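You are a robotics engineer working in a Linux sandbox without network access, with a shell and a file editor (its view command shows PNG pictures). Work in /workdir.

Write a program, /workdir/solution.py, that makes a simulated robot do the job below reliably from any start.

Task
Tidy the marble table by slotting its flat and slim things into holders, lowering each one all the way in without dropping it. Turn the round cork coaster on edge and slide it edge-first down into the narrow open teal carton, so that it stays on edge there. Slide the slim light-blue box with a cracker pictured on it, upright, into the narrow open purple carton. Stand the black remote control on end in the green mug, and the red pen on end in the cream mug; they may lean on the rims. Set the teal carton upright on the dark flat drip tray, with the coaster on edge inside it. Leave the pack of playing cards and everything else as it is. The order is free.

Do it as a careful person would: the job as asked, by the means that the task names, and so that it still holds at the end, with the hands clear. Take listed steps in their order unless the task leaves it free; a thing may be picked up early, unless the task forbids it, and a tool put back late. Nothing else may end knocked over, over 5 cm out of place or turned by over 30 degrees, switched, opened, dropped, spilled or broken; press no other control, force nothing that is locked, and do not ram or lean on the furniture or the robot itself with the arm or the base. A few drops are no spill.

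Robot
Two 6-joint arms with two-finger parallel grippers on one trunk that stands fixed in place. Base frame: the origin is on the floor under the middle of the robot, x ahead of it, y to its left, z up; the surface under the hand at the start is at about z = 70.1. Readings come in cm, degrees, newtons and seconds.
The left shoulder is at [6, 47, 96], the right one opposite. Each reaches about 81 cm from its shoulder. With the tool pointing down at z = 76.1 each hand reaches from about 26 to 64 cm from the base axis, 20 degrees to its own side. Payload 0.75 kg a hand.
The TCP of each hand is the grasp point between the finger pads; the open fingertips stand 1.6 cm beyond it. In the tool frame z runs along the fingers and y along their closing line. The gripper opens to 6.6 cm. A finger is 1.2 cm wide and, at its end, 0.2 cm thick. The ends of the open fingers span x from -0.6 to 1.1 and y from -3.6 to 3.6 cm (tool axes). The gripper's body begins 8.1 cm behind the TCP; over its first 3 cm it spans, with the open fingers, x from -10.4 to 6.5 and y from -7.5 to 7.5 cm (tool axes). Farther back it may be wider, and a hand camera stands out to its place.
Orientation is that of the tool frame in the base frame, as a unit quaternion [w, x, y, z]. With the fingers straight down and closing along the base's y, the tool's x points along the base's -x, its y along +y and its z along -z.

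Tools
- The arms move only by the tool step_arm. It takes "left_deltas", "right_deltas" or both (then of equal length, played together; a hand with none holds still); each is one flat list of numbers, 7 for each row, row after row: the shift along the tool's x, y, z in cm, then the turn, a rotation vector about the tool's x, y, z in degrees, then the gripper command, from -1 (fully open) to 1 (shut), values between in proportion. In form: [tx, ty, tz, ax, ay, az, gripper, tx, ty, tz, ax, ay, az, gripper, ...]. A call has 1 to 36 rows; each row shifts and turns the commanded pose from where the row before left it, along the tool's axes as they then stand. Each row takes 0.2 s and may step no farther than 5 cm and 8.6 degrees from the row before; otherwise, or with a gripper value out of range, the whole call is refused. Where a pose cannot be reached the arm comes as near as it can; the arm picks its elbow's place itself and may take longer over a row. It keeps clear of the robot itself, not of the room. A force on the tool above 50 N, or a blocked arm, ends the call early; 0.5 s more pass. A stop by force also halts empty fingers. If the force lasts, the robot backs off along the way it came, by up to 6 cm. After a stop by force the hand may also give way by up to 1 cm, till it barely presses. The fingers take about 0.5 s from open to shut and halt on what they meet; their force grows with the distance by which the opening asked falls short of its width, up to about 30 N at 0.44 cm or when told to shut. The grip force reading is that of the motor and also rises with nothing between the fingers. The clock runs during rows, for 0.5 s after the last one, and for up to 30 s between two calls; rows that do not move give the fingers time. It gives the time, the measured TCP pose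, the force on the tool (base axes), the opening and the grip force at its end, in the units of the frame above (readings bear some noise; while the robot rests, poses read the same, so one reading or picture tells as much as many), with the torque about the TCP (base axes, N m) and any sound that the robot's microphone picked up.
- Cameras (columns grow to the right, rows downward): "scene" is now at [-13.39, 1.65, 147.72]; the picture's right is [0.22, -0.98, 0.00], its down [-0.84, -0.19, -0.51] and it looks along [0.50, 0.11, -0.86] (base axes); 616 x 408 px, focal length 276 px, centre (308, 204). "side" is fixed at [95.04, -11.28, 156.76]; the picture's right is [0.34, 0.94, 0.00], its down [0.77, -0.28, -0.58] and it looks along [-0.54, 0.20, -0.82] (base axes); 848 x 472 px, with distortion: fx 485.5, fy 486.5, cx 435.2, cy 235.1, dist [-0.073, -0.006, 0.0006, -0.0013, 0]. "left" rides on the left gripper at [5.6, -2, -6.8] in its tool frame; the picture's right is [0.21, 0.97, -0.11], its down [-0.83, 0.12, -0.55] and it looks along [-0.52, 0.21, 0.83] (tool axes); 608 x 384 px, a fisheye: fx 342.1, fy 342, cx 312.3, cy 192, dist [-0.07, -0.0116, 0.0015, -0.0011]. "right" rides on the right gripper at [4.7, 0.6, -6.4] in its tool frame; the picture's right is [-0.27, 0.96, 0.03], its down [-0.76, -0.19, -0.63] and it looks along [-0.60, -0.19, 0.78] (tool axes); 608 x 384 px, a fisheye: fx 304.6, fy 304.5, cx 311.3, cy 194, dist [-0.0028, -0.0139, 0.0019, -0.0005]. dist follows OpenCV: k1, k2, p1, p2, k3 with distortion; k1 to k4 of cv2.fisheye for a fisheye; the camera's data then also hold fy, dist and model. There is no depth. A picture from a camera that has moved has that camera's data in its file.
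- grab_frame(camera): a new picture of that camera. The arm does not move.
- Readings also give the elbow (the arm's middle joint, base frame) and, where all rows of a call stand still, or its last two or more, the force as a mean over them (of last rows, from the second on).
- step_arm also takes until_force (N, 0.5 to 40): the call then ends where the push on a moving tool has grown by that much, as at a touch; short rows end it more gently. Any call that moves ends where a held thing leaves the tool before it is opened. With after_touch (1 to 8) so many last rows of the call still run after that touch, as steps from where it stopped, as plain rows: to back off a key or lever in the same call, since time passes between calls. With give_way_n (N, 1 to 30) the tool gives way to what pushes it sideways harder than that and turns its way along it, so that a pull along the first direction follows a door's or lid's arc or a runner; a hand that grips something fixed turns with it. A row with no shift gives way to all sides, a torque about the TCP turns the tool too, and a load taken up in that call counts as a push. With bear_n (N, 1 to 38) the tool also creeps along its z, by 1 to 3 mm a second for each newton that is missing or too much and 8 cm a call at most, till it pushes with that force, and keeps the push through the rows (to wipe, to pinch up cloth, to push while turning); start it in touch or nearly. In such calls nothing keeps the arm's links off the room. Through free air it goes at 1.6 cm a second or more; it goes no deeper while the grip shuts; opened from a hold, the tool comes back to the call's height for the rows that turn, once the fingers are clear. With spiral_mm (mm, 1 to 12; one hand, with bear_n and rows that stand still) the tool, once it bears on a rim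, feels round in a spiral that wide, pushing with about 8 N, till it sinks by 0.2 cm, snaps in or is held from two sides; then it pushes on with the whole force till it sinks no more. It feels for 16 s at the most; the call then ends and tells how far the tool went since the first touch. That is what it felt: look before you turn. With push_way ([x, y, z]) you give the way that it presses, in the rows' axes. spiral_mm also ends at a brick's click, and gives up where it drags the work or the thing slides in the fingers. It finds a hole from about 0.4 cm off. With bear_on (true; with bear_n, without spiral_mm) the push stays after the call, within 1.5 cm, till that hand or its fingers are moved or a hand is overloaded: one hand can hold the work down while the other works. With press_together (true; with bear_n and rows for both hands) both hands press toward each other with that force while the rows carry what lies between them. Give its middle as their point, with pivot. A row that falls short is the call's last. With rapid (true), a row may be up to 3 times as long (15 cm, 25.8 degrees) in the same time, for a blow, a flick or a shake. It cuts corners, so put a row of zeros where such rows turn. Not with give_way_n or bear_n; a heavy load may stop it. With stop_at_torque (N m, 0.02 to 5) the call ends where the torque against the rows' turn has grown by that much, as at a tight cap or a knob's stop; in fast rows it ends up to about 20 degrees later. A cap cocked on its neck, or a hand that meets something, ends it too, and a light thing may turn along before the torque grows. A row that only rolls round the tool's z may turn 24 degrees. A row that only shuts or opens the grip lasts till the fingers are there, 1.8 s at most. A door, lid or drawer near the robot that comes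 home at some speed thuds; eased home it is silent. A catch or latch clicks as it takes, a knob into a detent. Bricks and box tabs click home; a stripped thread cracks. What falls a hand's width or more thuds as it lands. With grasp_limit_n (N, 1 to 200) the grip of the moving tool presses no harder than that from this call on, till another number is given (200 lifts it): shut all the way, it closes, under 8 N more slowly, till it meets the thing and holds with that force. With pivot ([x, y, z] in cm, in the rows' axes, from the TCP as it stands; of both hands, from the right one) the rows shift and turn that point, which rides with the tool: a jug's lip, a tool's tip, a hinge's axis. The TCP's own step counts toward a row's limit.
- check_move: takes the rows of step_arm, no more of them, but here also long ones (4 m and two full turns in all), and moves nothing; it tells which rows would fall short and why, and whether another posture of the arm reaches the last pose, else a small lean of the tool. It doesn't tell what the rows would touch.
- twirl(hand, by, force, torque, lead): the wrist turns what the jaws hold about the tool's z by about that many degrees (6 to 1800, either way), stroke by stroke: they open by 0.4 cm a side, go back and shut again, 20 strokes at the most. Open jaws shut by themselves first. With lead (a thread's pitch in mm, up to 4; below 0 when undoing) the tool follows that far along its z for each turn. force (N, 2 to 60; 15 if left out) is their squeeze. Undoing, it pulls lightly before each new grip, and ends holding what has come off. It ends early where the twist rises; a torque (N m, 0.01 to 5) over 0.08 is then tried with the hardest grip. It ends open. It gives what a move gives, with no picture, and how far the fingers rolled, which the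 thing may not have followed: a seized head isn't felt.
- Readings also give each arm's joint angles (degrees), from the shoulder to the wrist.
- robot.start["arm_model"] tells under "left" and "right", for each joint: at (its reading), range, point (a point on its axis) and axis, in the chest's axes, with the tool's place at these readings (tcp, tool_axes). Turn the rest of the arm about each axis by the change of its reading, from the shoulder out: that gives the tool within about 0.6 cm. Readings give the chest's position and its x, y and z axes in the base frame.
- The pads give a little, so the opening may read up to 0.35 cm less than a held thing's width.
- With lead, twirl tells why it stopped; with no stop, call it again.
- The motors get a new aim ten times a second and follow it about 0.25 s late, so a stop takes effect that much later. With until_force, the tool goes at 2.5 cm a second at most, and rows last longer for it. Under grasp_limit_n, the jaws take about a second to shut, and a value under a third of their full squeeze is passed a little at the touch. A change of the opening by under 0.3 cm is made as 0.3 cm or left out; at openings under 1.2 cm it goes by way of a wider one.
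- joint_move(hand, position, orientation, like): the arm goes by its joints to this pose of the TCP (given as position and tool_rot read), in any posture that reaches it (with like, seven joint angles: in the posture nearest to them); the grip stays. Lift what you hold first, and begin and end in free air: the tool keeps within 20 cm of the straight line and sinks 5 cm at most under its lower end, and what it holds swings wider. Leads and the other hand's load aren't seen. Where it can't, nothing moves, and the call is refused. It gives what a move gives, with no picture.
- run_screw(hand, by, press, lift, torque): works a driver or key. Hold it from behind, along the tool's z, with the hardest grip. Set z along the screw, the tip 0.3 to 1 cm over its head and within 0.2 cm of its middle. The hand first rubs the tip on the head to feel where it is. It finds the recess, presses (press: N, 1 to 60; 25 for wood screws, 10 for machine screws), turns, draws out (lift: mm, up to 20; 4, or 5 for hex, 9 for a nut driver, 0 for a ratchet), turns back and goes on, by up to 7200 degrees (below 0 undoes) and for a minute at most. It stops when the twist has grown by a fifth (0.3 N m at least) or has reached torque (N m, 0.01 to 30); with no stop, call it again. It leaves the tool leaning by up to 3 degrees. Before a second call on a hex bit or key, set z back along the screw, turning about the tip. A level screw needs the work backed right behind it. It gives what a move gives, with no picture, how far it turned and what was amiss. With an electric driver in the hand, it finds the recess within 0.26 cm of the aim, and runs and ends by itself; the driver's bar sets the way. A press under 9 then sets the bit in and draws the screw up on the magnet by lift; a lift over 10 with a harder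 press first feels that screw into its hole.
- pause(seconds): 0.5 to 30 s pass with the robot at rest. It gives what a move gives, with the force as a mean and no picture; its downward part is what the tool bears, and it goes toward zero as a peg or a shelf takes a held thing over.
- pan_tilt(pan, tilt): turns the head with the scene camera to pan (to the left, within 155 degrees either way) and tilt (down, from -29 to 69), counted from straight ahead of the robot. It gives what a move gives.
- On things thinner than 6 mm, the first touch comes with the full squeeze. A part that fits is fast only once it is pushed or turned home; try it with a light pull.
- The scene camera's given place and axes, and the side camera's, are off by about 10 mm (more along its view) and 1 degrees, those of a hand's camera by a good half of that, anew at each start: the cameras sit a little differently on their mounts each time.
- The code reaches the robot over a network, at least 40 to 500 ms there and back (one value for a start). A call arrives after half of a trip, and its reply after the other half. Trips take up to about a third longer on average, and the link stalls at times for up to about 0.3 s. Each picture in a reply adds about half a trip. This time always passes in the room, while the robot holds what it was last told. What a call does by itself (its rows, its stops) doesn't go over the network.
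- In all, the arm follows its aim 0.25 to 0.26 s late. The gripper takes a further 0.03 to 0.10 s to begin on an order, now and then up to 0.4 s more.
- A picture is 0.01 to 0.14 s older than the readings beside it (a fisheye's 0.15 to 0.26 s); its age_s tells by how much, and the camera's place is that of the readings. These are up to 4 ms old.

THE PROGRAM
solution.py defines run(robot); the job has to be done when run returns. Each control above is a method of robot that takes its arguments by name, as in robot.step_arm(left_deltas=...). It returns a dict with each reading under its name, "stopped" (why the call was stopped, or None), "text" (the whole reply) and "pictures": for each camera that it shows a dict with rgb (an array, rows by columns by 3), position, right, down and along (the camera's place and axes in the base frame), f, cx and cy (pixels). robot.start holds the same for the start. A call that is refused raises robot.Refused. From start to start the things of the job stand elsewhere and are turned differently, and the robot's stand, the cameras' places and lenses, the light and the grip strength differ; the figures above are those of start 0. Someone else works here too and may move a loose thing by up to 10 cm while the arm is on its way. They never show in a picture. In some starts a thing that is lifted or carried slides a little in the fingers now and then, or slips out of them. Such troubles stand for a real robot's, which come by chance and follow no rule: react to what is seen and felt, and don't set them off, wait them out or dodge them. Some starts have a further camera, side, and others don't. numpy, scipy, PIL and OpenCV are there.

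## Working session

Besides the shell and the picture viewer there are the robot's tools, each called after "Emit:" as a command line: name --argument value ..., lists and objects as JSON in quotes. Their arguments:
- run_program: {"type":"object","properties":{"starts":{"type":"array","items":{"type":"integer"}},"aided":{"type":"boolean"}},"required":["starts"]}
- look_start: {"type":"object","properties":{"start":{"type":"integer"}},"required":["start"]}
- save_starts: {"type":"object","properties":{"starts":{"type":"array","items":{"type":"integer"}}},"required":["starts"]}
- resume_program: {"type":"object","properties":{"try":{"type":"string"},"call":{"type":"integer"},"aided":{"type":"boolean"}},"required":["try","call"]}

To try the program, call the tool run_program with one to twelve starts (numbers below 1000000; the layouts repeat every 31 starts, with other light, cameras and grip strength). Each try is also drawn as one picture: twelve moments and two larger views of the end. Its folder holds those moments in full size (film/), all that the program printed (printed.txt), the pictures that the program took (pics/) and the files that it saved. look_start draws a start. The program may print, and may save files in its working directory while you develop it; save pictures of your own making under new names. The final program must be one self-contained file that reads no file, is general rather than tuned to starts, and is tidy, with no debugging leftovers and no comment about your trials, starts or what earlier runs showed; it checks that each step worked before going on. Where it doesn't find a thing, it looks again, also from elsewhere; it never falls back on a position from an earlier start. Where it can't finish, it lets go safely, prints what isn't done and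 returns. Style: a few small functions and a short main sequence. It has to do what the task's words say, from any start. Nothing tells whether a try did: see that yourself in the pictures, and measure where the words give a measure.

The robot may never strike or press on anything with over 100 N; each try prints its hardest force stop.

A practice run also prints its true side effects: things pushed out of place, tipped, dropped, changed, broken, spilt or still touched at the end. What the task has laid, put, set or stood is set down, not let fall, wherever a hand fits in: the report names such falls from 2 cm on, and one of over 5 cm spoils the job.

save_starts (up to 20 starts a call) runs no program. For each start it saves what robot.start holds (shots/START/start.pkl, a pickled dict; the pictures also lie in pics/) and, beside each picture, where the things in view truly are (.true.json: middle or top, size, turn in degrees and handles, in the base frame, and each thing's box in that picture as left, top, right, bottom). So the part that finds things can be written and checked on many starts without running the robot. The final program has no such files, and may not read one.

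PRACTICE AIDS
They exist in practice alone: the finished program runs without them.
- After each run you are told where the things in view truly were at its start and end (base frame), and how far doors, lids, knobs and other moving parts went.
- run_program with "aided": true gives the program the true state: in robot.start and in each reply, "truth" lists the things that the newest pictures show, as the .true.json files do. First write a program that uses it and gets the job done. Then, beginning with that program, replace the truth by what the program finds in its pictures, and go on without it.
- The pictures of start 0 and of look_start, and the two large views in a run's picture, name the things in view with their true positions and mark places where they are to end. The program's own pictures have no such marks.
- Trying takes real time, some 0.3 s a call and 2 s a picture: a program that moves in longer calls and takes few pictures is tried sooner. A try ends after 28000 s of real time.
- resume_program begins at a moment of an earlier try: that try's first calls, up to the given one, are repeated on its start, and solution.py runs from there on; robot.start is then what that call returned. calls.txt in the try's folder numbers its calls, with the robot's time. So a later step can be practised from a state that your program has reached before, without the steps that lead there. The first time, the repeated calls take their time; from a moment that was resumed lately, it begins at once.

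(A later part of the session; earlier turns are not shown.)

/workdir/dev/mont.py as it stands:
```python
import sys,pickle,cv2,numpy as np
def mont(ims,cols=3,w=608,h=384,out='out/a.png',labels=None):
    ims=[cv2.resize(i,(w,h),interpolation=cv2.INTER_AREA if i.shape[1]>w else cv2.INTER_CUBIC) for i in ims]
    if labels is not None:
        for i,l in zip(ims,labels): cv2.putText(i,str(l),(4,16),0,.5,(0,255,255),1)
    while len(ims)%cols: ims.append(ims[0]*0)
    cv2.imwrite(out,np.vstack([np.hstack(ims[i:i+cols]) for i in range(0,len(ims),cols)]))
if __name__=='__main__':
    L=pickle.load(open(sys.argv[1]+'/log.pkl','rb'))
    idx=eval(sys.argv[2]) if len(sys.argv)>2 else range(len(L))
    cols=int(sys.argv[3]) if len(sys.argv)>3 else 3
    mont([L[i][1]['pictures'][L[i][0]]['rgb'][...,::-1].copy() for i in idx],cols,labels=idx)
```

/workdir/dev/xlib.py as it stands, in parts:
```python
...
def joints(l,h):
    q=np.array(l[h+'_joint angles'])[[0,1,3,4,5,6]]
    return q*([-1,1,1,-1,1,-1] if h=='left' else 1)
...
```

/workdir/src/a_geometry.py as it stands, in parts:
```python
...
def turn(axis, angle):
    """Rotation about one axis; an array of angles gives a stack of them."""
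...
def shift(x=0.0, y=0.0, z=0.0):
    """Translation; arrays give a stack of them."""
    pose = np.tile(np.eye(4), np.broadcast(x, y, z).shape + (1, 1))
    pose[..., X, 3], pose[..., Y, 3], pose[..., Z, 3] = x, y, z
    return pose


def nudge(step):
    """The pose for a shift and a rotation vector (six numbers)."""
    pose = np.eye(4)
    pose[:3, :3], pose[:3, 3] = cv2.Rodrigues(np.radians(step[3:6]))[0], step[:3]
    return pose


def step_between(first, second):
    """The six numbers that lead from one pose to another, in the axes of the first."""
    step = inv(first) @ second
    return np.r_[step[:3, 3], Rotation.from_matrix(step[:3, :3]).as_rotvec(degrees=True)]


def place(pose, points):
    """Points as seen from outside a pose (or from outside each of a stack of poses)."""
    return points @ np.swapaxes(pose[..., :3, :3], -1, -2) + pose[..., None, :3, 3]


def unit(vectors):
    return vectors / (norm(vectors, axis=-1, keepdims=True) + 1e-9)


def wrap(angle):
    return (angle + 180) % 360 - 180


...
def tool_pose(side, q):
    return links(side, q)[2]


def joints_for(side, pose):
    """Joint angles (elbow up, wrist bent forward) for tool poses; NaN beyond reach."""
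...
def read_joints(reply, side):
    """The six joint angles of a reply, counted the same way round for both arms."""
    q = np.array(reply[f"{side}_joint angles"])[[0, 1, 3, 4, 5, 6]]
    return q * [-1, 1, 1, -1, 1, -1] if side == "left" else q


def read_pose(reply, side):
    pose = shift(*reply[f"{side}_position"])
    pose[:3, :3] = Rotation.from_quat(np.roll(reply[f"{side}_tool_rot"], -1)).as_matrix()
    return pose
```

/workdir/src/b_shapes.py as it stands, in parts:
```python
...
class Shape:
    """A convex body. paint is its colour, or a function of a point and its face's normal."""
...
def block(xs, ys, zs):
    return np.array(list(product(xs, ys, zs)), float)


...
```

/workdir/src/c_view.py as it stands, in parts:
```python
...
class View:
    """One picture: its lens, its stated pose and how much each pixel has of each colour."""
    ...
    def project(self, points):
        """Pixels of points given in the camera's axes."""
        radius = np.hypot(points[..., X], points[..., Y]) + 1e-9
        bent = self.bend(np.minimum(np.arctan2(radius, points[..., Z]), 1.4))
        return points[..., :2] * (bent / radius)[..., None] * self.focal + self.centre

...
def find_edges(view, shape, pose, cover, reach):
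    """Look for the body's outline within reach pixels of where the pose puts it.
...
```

View /workdir/out/fit1.png

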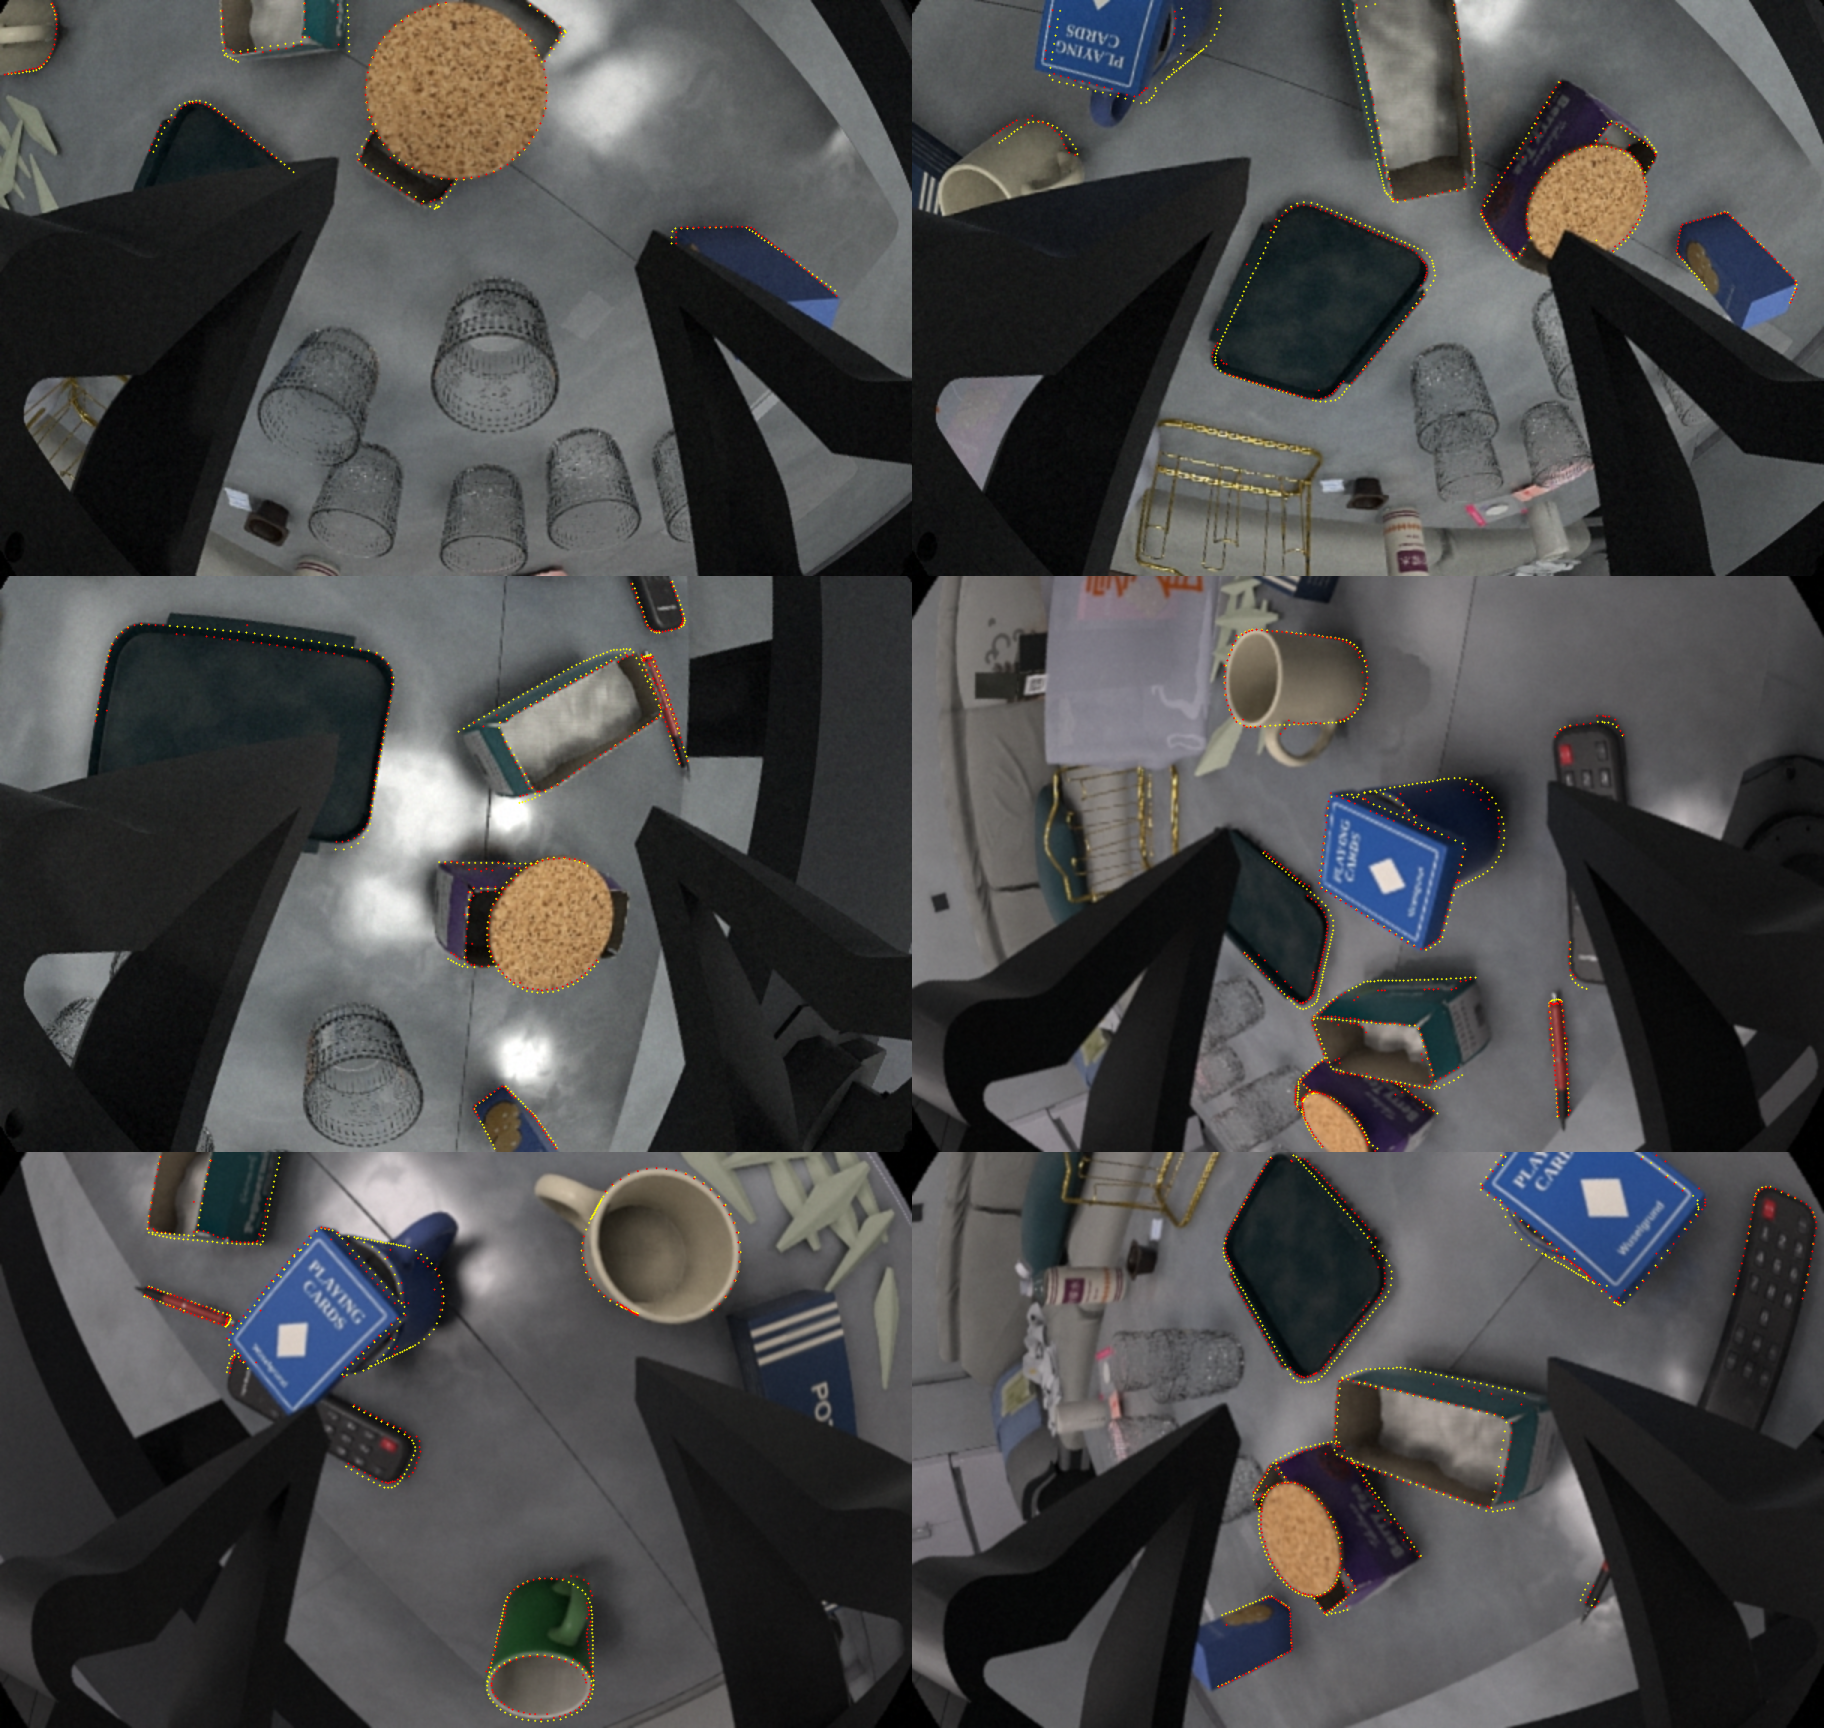

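```bash
cd /workdir; cat > dev/e7.py <<'E'
exec(open('/workdir/dev/lib.py').read())
from scipy.optimize import least_squares
def tau(q):
    B=turn(Y,q[1]+q[2]);C=B@turn(Z,q[3]);z=(C@turn(Y,q[4]))[:3,2];g=np.array([0,0,-1]);a,b,c=np.sin(np.radians(q[1]+11.3)),B[0,2],z[0]
    return np.array([0,a+.65*b+.17*c,b+.26*c,np.cross(z,g)@B[:3,2],np.cross(z,g)@C[:3,1],np.cross(-(C@turn(Y,q[4])@turn(Z,q[5]))[:3,0],g)@z])
rows=[]
for s in (0,1,8,22):
    L=pickle.load(open(f'runs/006_start{s}/log.pkl','rb'));F=pickle.load(open(f'out/fit{s}.pkl','rb'));D=pickle.load(open(f'runs/006_start{s}/joints.pkl','rb'))
    tm={d[2]['time_s']:k for k,d in enumerate(D)}
    for h in ('left','right'):
        S=[]
        for i,c,C,st,E,sig,P in F:
            if c!=h or sig[3:].max()>.35: continue
            l=L[i][2];q=read_joints(l,h);k=tm[l['time_s']];T=read_pose(l,h)
            S.append((q,np.sign(q-read_joints(D[k-1][2],h)),tau(q),inv(T)@st,C,T@inv(tool_pose(h,q))))
        def res(x,m):
            r=[]
            for q,sg,t,M,C,fix in S:
                dq=x[:6]+(x[12:18]*t if m>0 else 0)+(x[18:24]*sg if m>1 else 0)+(x[24:30]*np.tanh(t*15) if m>2 else 0)
                r.append(step_between(fix@tool_pose(h,q+dq)@M@nudge(x[6:12]),C)*[1,1,1,.45,.45,.45])
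            return np.r_[np.ravel(r)/.3,x/np.r_[[3]*6,[.35]*3,[.35]*3,[2]*18]]
        o=f'{s} {h[0]} n={len(S)} raw {np.median(np.abs(res(np.zeros(30),0)[:-30].reshape(-1,6)),0)*.3/[1,1,1,.45,.45,.45]}'
        for m in range(4):
            so=least_squares(res,np.zeros(30),args=(m,),loss='soft_l1');r=so.fun[:-30].reshape(-1,6)*.3/[1,1,1,.45,.45,.45]
            o+=f' | {np.median(norm(r[:,:3],axis=1)):.2f} {np.median(norm(r[:,3:],axis=1)):.2f}'
        print(o);print('    off',so.x[:6],'mnt',so.x[6:12],'\n    flex',so.x[12:18],'dir',so.x[18:24],'play',so.x[24:])
        tiles=[np.full((160,300,3),255,np.uint8) for _ in range(6)]
        for q,sg,t,M,C,fix in S:
            e=wrap(joints_for(h,inv(fix)@C@inv(M@nudge(so.x[6:12])))-q)
            for j in range(6):
                if np.isfinite(e[j]): cv2.circle(tiles[j],(int(150+(t[j] if j else q[0]/60)*90),int(80-e[j]*14)),2,(0,0,255) if sg[j]>0 else (255,0,0),-1)
        for t in tiles: cv2.line(t,(0,80),(300,80),(200,200,200));cv2.line(t,(150,0),(150,300),(200,200,200));cv2.rectangle(t,(0,0),(299,159),0)
        rows.append(np.hstack(tiles))
cv2.imwrite('out/a.png',np.vstack(rows))
E
python3 dev/e7.py
```

```text
0 l n=28 raw [0.53 0.33 0.47 0.8  1.   1.56] | 0.60 0.85 | 0.53 0.86 | 0.55 0.91 | 0.55 0.90
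    off [-0.79 -1.03  0.83  0.87 -1.97 -2.44] mnt [ 0.38 -0.01  0.16 -0.11 -0.16 -0.2 ] 
    flex [ 0.    1.25 -0.49 -0.59  0.48  0.56] dir [ 0.09  0.05  0.08 -0.07 -0.07 -0.12] play [-0.   -0.45  0.36  0.07 -0.04  0.07]
0 r n=28 raw [0.52 0.38 0.45 1.14 0.92 1.8 ] | 0.45 0.64 | 0.44 0.59 | 0.43 0.62 | 0.43 0.59
    off [-0.29  0.5  -0.79 -0.81  0.76 -1.61] mnt [ 0.67 -0.2  -0.5   0.55 -0.12 -0.19] 
    flex [-0.   -0.66  1.89 -0.3  -0.5  -0.1 ] dir [ 0.01 -0.02 -0.02  0.03 -0.09 -0.16] play [ 0.    0.22 -0.34  0.05 -0.14 -0.19]
1 l n=26 raw [0.65 1.15 0.35 2.63 1.42 4.61] | 0.77 1.18 | 0.76 1.21 | 0.77 1.14 | 0.79 1.09
    off [ 1.31  1.5  -3.09 -0.49  5.    5.57] mnt [-0.63  0.6   0.22  0.51  0.39  0.39] 
    flex [ 0.   -0.21  1.04  0.98  0.57 -0.83] dir [-0.12  0.06  0.23  0.01  0.03 -0.15] play [-0.    0.62 -1.09 -0.44  0.03  0.07]
1 r n=23 raw [0.31 0.61 0.18 0.3  1.98 2.78] | 0.50 0.81 | 0.48 0.80 | 0.49 0.86 | 0.50 0.83
    off [-0.03 -0.13  0.2   0.22 -0.56  3.18] mnt [-0.05 -0.47  0.01  0.19 -0.    0.03] 
    flex [-0.   -0.15  0.45 -0.53  0.03  0.17] dir [ 0.06  0.05 -0.09 -0.1   0.03 -0.15] play [-0.   -0.06  0.09  0.26 -0.02 -0.29]
8 l n=27 raw [0.65 0.64 0.13 0.72 1.45 0.95] | 0.55 0.92 | 0.53 0.93 | 0.55 0.94 | 0.56 0.90
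    off [-0.6  -0.36  1.23  0.79 -1.99  0.17] mnt [-0.65 -0.02 -0.19 -0.12  0.2   0.18] 
    flex [ 0.   -0.24 -0.51  0.38 -0.94  0.03] dir [-0.04  0.01 -0.08  0.05 -0.11 -0.02] play [-0.   -0.16  0.52  0.16  0.31  0.06]
8 r n=28 raw [0.62 0.95 0.48 3.66 2.01 5.07] | 0.61 0.91 | 0.59 0.84 | 0.58 0.81 | 0.58 0.74
    off [ 0.11 -2.9   0.51  3.13 -4.73  2.98] mnt [ 0.1   0.47  0.65 -0.12  0.05  0.08] 
    flex [-0.    1.52  1.83 -0.03 -0.59  0.75] dir [-0.12 -0.14 -0.06 -0.   -0.06 -0.13] play [-0.   -1.05  0.23  0.16  0.11 -0.49]
22 l n=28 raw [0.45 0.55 0.74 0.81 0.62 1.67] | 0.68 1.09 | 0.72 1.07 | 0.68 1.03 | 0.70 0.90
    off [ 0.26  0.67 -1.23 -0.74  1.25 -1.08] mnt [ 0.26  0.1  -0.82 -0.14 -0.22 -0.25] 
    flex [ 0.   -0.06  0.31 -1.56  1.1   1.15] dir [-0.23 -0.17 -0.37 -0.2  -0.18 -0.25] play [-0.    0.29 -0.52  0.72  0.19 -0.04]
22 r n=26 raw [0.67 0.57 0.49 2.16 1.65 3.08] | 0.76 1.22 | 0.74 1.05 | 0.59 0.93 | 0.56 0.92
    off [-1.49  0.96  1.54  3.8   0.41  0.53] mnt [-0.01  0.08  0.3   0.43  0.09  0.08] 
    flex [ 0.   -0.61 -3.    0.02  0.02  0.55] dir [-0.39 -0.21 -0.24 -0.26 -0.22 -0.64] play [-0.    0.41  0.64  0.45  0.22 -0.23]
```

View /workdir/out/a.png

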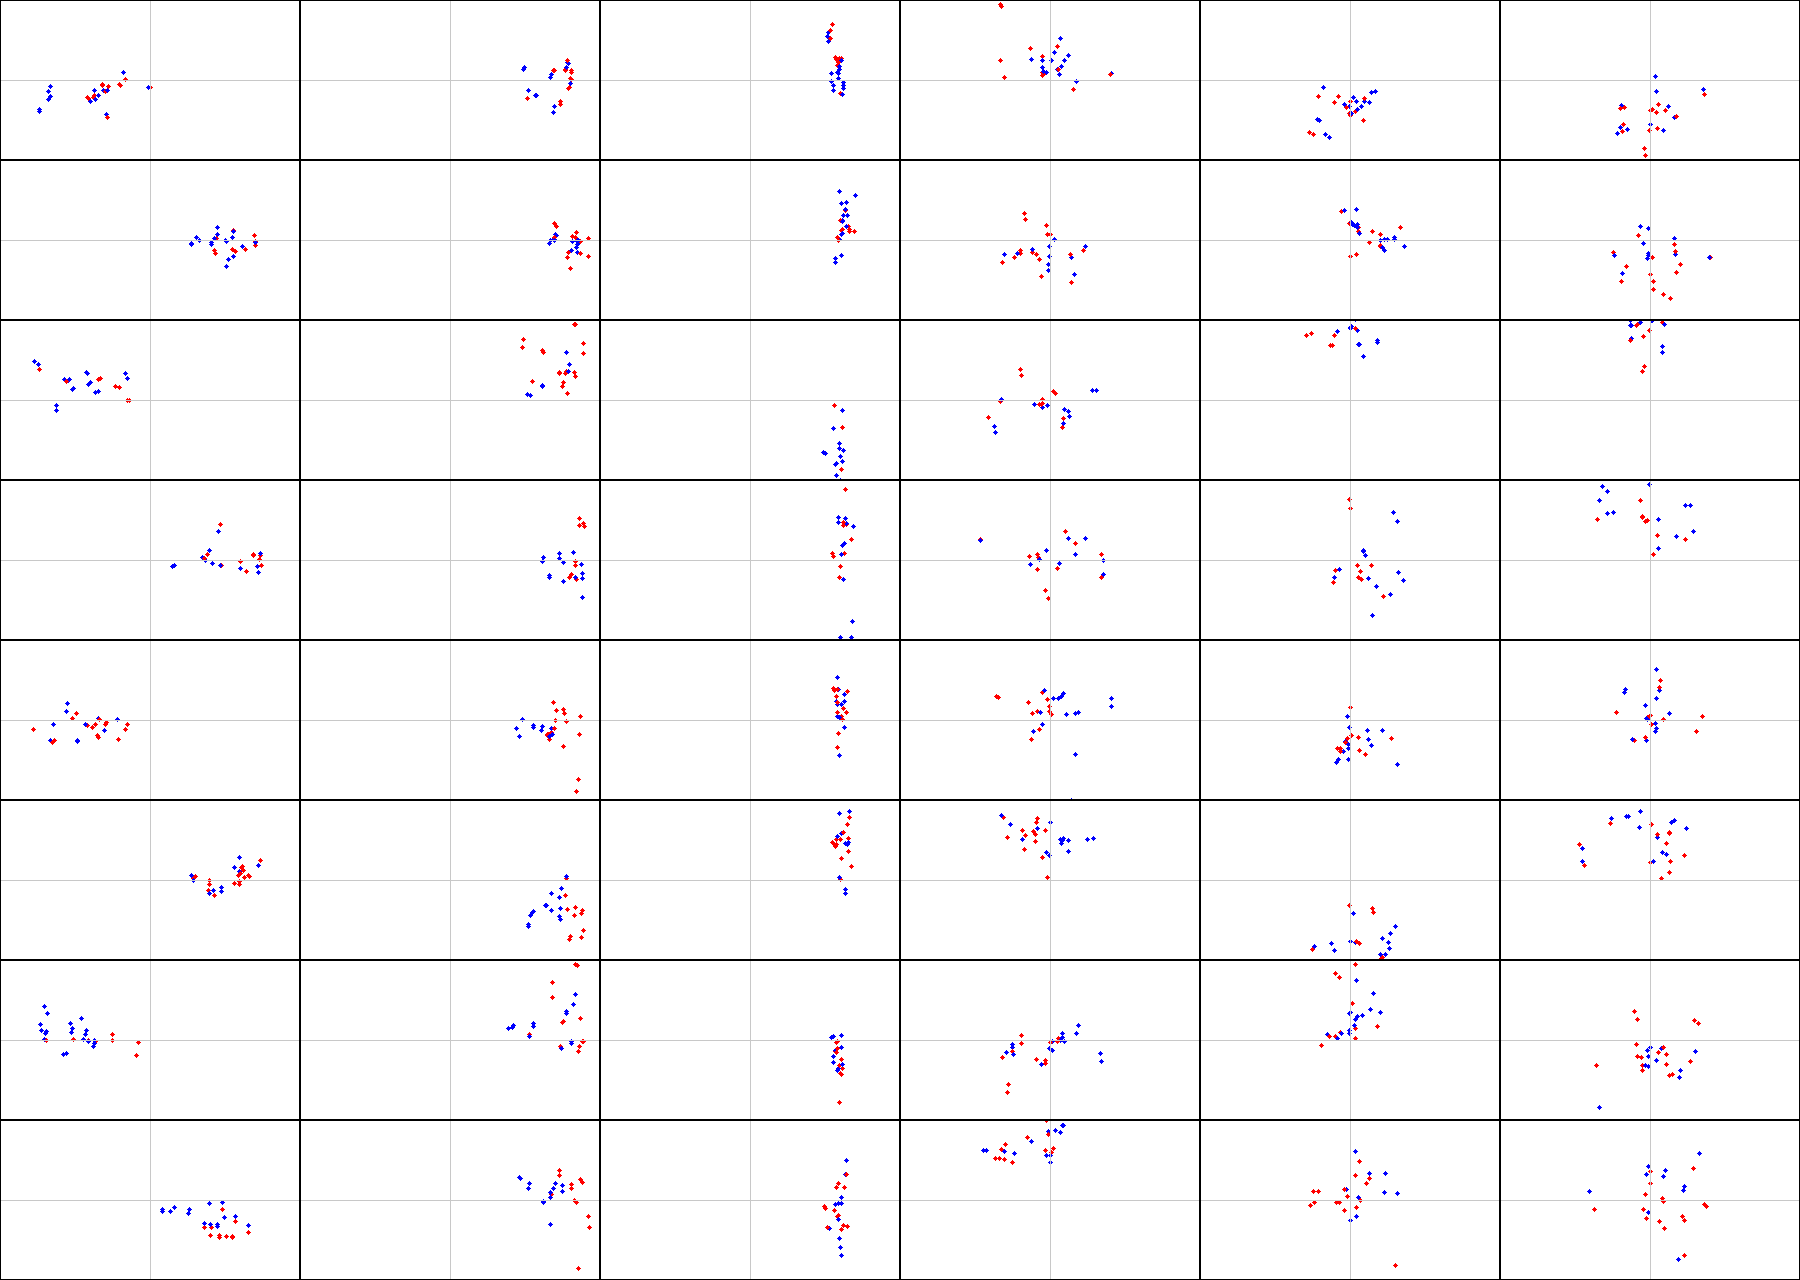

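```bash
cd /workdir; cat > dev/e8.py <<'E'
exec(open('/workdir/dev/lib.py').read())
# mean rectified pictures of the things on planes of interest
S=24
def plane(o,a,b,w,h):
    u,v=np.meshgrid(np.arange(-w,w,1/S),np.arange(-h,h,1/S));return np.array(o)+u[...,None]*np.array(a)+v[...,None]*np.array(b),np.cross(b,a)
PL=[('teal carton',plane([0,0,7.5],[1,0,0],[0,-1,0],10,5)),('teal carton',plane([0,-3,4],[1,0,0],[0,0,-1],10,5)),('teal carton',plane([6.5,0,4],[0,1,0],[0,0,-1],10,5)),
('purple carton',plane([0,0,7.5],[1,0,0],[0,-1,0],10,5)),('remote',plane([0,0,1],[1,0,0],[0,-1,0],10,5)),('pen',plane([0,0,.5],[1,0,0],[0,-1,0],10,5)),('tray',plane([0,0,1.4],[2,0,0],[0,-2,0],10,5)),('cream mug',plane([0,0,9.5],[1,0,0],[0,-1,0],10,5)),('teal carton',plane([0,3,4],[-1,0,0],[0,0,-1],10,5))]
acc=[[] for _ in PL]
for s in (0,1,8,22):
    L=pickle.load(open(f'runs/006_start{s}/log.pkl','rb'));F=pickle.load(open(f'out/fit{s}.pkl','rb'))
    for i,c,C,st,E,sig,P in F[::2]:
        p=L[i][1]['pictures'][c];v=View(c,p)
        for a,(k,(G,n)) in zip(acc,PL):
            if k not in E or len(E[k][0])<40 or (k=='tray' and s==1):continue
            M=inv(C)@P[k];d=inv(M)[:3,3]-G.mean((0,1))
            if unit(d)@unit(n)<(.75 if n[2] else .4) or norm(d)>45: continue
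            u=v.project(place(M,G)).astype(np.float32);a.append(cv2.remap(p['rgb'][...,::-1].copy(),u,None,cv2.INTER_LINEAR,borderValue=(100,100,100)))
ims=[]
for a in acc:
    im=(255*(np.median(a,0)/255)**.7).astype(np.uint8);print(len(a),end=' ')
    for x in range(-9,10):
        for y in range(-4,5): cv2.circle(im,((x+10)*S,(y+5)*S),1 if x%5==0 and y%2==0 else 0,(0,255,255),-1)
    ims.append(im)
mont(ims,3,640,320)
E
python3 dev/e8.py
cat > dev/e9.py <<'E'
exec(open('/workdir/dev/lib.py').read())
from scipy.optimize import least_squares
def fing(p,sg):
    return Shape(np.r_[block(p[0:2],[0,p[2]],[1.6]),block(p[3:5],[p[7]],[-2.5]),block(p[5:7],[p[8]],[-2.5])]*[1,sg,1],lambda q,n:'black' if q[2]>-1.5 else None)
def warp(pts,sg,p0,p):
    t=(1.6-pts[:,2])/4.1
    def sec(p): return (1-t)*0+t*p[7],(1-t)*p[2]+t*p[8]
    a,b=sec(p0);f=(pts[:,1]*sg-a)/(b-a);a,b=sec(p);y=(a+f*(b-a))*sg
    def xs(p): return [(1-t)*p[k]+t*((1-f)*p[3+k]+f*p[5+k]) for k in(0,1)]
    a,b=xs(p0);g=(pts[:,0]-a)/(b-a);a,b=xs(p)
    return np.c_[a+g*(b-a),y,pts[:,2]]
V=[]
for s in range(24):
    d=pickle.load(open(f'shots/{s}/start.pkl','rb'))
    for c in('left','right'):
        v=View(c,d['pictures'][c]);V.append([v,inv(read_pose(d,c))@v.stated,np.zeros(6),d['pictures'][c]['rgb']])
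p=np.array([-.45,.75,.2,-2,2.4,-2,2.4,.5,2.]);none=np.full((192,304),np.inf)
for it,reach in enumerate((30,20,12,8,5,4)):
    Fg={sg:fing(p,sg) for sg in(-1,1)};EE=[]
    def r1(w,E,d,q=None): return np.concatenate([((w[0].project(place(inv(w[1]@nudge(d))@shift(y=sg*3.295),e[0] if q is None else warp(e[0],sg,p,q)))-e[1])*e[2]).sum(1)*e[3] for sg,e in E.items()]+[d/.35])
    H=np.zeros((9,9));g=np.zeros(9);rs=[]
    for w in V:
        E={sg:find_edges(w[0],Fg[sg],inv(w[1]@nudge(w[2]))@shift(y=sg*3.295),none,reach) for sg in Fg}
        so=least_squares(lambda d:r1(w,E,d),w[2],loss='cauchy',f_scale=reach/3);w[2]=so.x;r=so.fun;rs.append(np.std(r[:-6]))
        wt=1/np.sqrt(1+(r/(reach/3))**2)
        Jp=np.array([(r1(w,E,w[2],p+e*1e-3)-r)*1e3*wt for e in np.eye(9)]).T;Jd=np.array([(r1(w,E,w[2]+e*1e-3)-r)*1e3*wt for e in np.eye(6)]).T
        Jp-=Jd@np.linalg.lstsq(Jd,Jp,rcond=None)[0];H+=Jp.T@Jp;g+=Jp.T@(r*wt)
    if it>0:p=p-np.linalg.solve(H+np.eye(9)*100,g)
    D=np.array([w[2] for w in V]);print(p,D.mean(0),D.std(0),np.percentile(rs,[50,90,100]))
ims=[]
for w in V[:6]:
    im=cv2.resize(w[3][...,::-1],None,fx=2,fy=2)
    for sg in(-1,1):
        for u in w[0].project(place(inv(w[1]@nudge(w[2]))@shift(y=sg*3.295),fing(p,sg).edges[0])): cv2.circle(im,tuple(((u+.5)*2).astype(int)),2,(0,255,255),-1)
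    ims.append(im[200:])
mont(ims,2,912,426,out='out/b.png')
E
python3 dev/e9.py
```

```text
65 7 10 36 36 24 16 6 17 [-0.45  0.75  0.2  -2.    2.4  -2.    2.4   0.5   2.  ] [-0.09 -0.83  0.52 -3.87 -0.03 -0.26] [0.27 0.42 0.62 3.42 0.45 1.12] [3.42 6.7  8.76]
[-0.28  0.7   0.19 -1.62  2.4  -2.    1.72  0.36  1.34] [-0.11 -1.43  0.68 -8.    0.02 -0.53] [0.34 0.48 0.66 2.71 0.3  1.76] [2.98 4.03 5.41]
[-0.22  0.7   0.33 -1.59  2.18 -2.02  1.94  0.38  1.53] [-0.08 -0.16  0.22 -0.84 -0.   -0.34] [0.34 0.34 0.64 1.15 0.15 1.12] [1.43 2.25 3.76]
[-0.14  0.81  0.2  -1.5   2.03 -2.02  1.73  0.34  1.83] [-0.08 -0.31  0.11 -1.5   0.01 -0.25] [0.33 0.33 0.63 0.92 0.14 0.91] [0.78 1.47 2.27]
[-0.13  0.84  0.16 -1.52  1.96 -2.02  1.69  0.36  1.89] [-0.07 -0.14  0.06 -0.21 -0.01 -0.07] [0.33 0.38 0.63 0.29 0.12 0.37] [0.4  0.76 3.38]
[-0.14  0.84  0.15 -1.54  1.92 -2.02  1.67  0.36  1.91] [-0.07 -0.12  0.06 -0.03  0.   -0.05] [0.33 0.39 0.63 0.22 0.09 0.37] [0.31 0.53 0.69]
```

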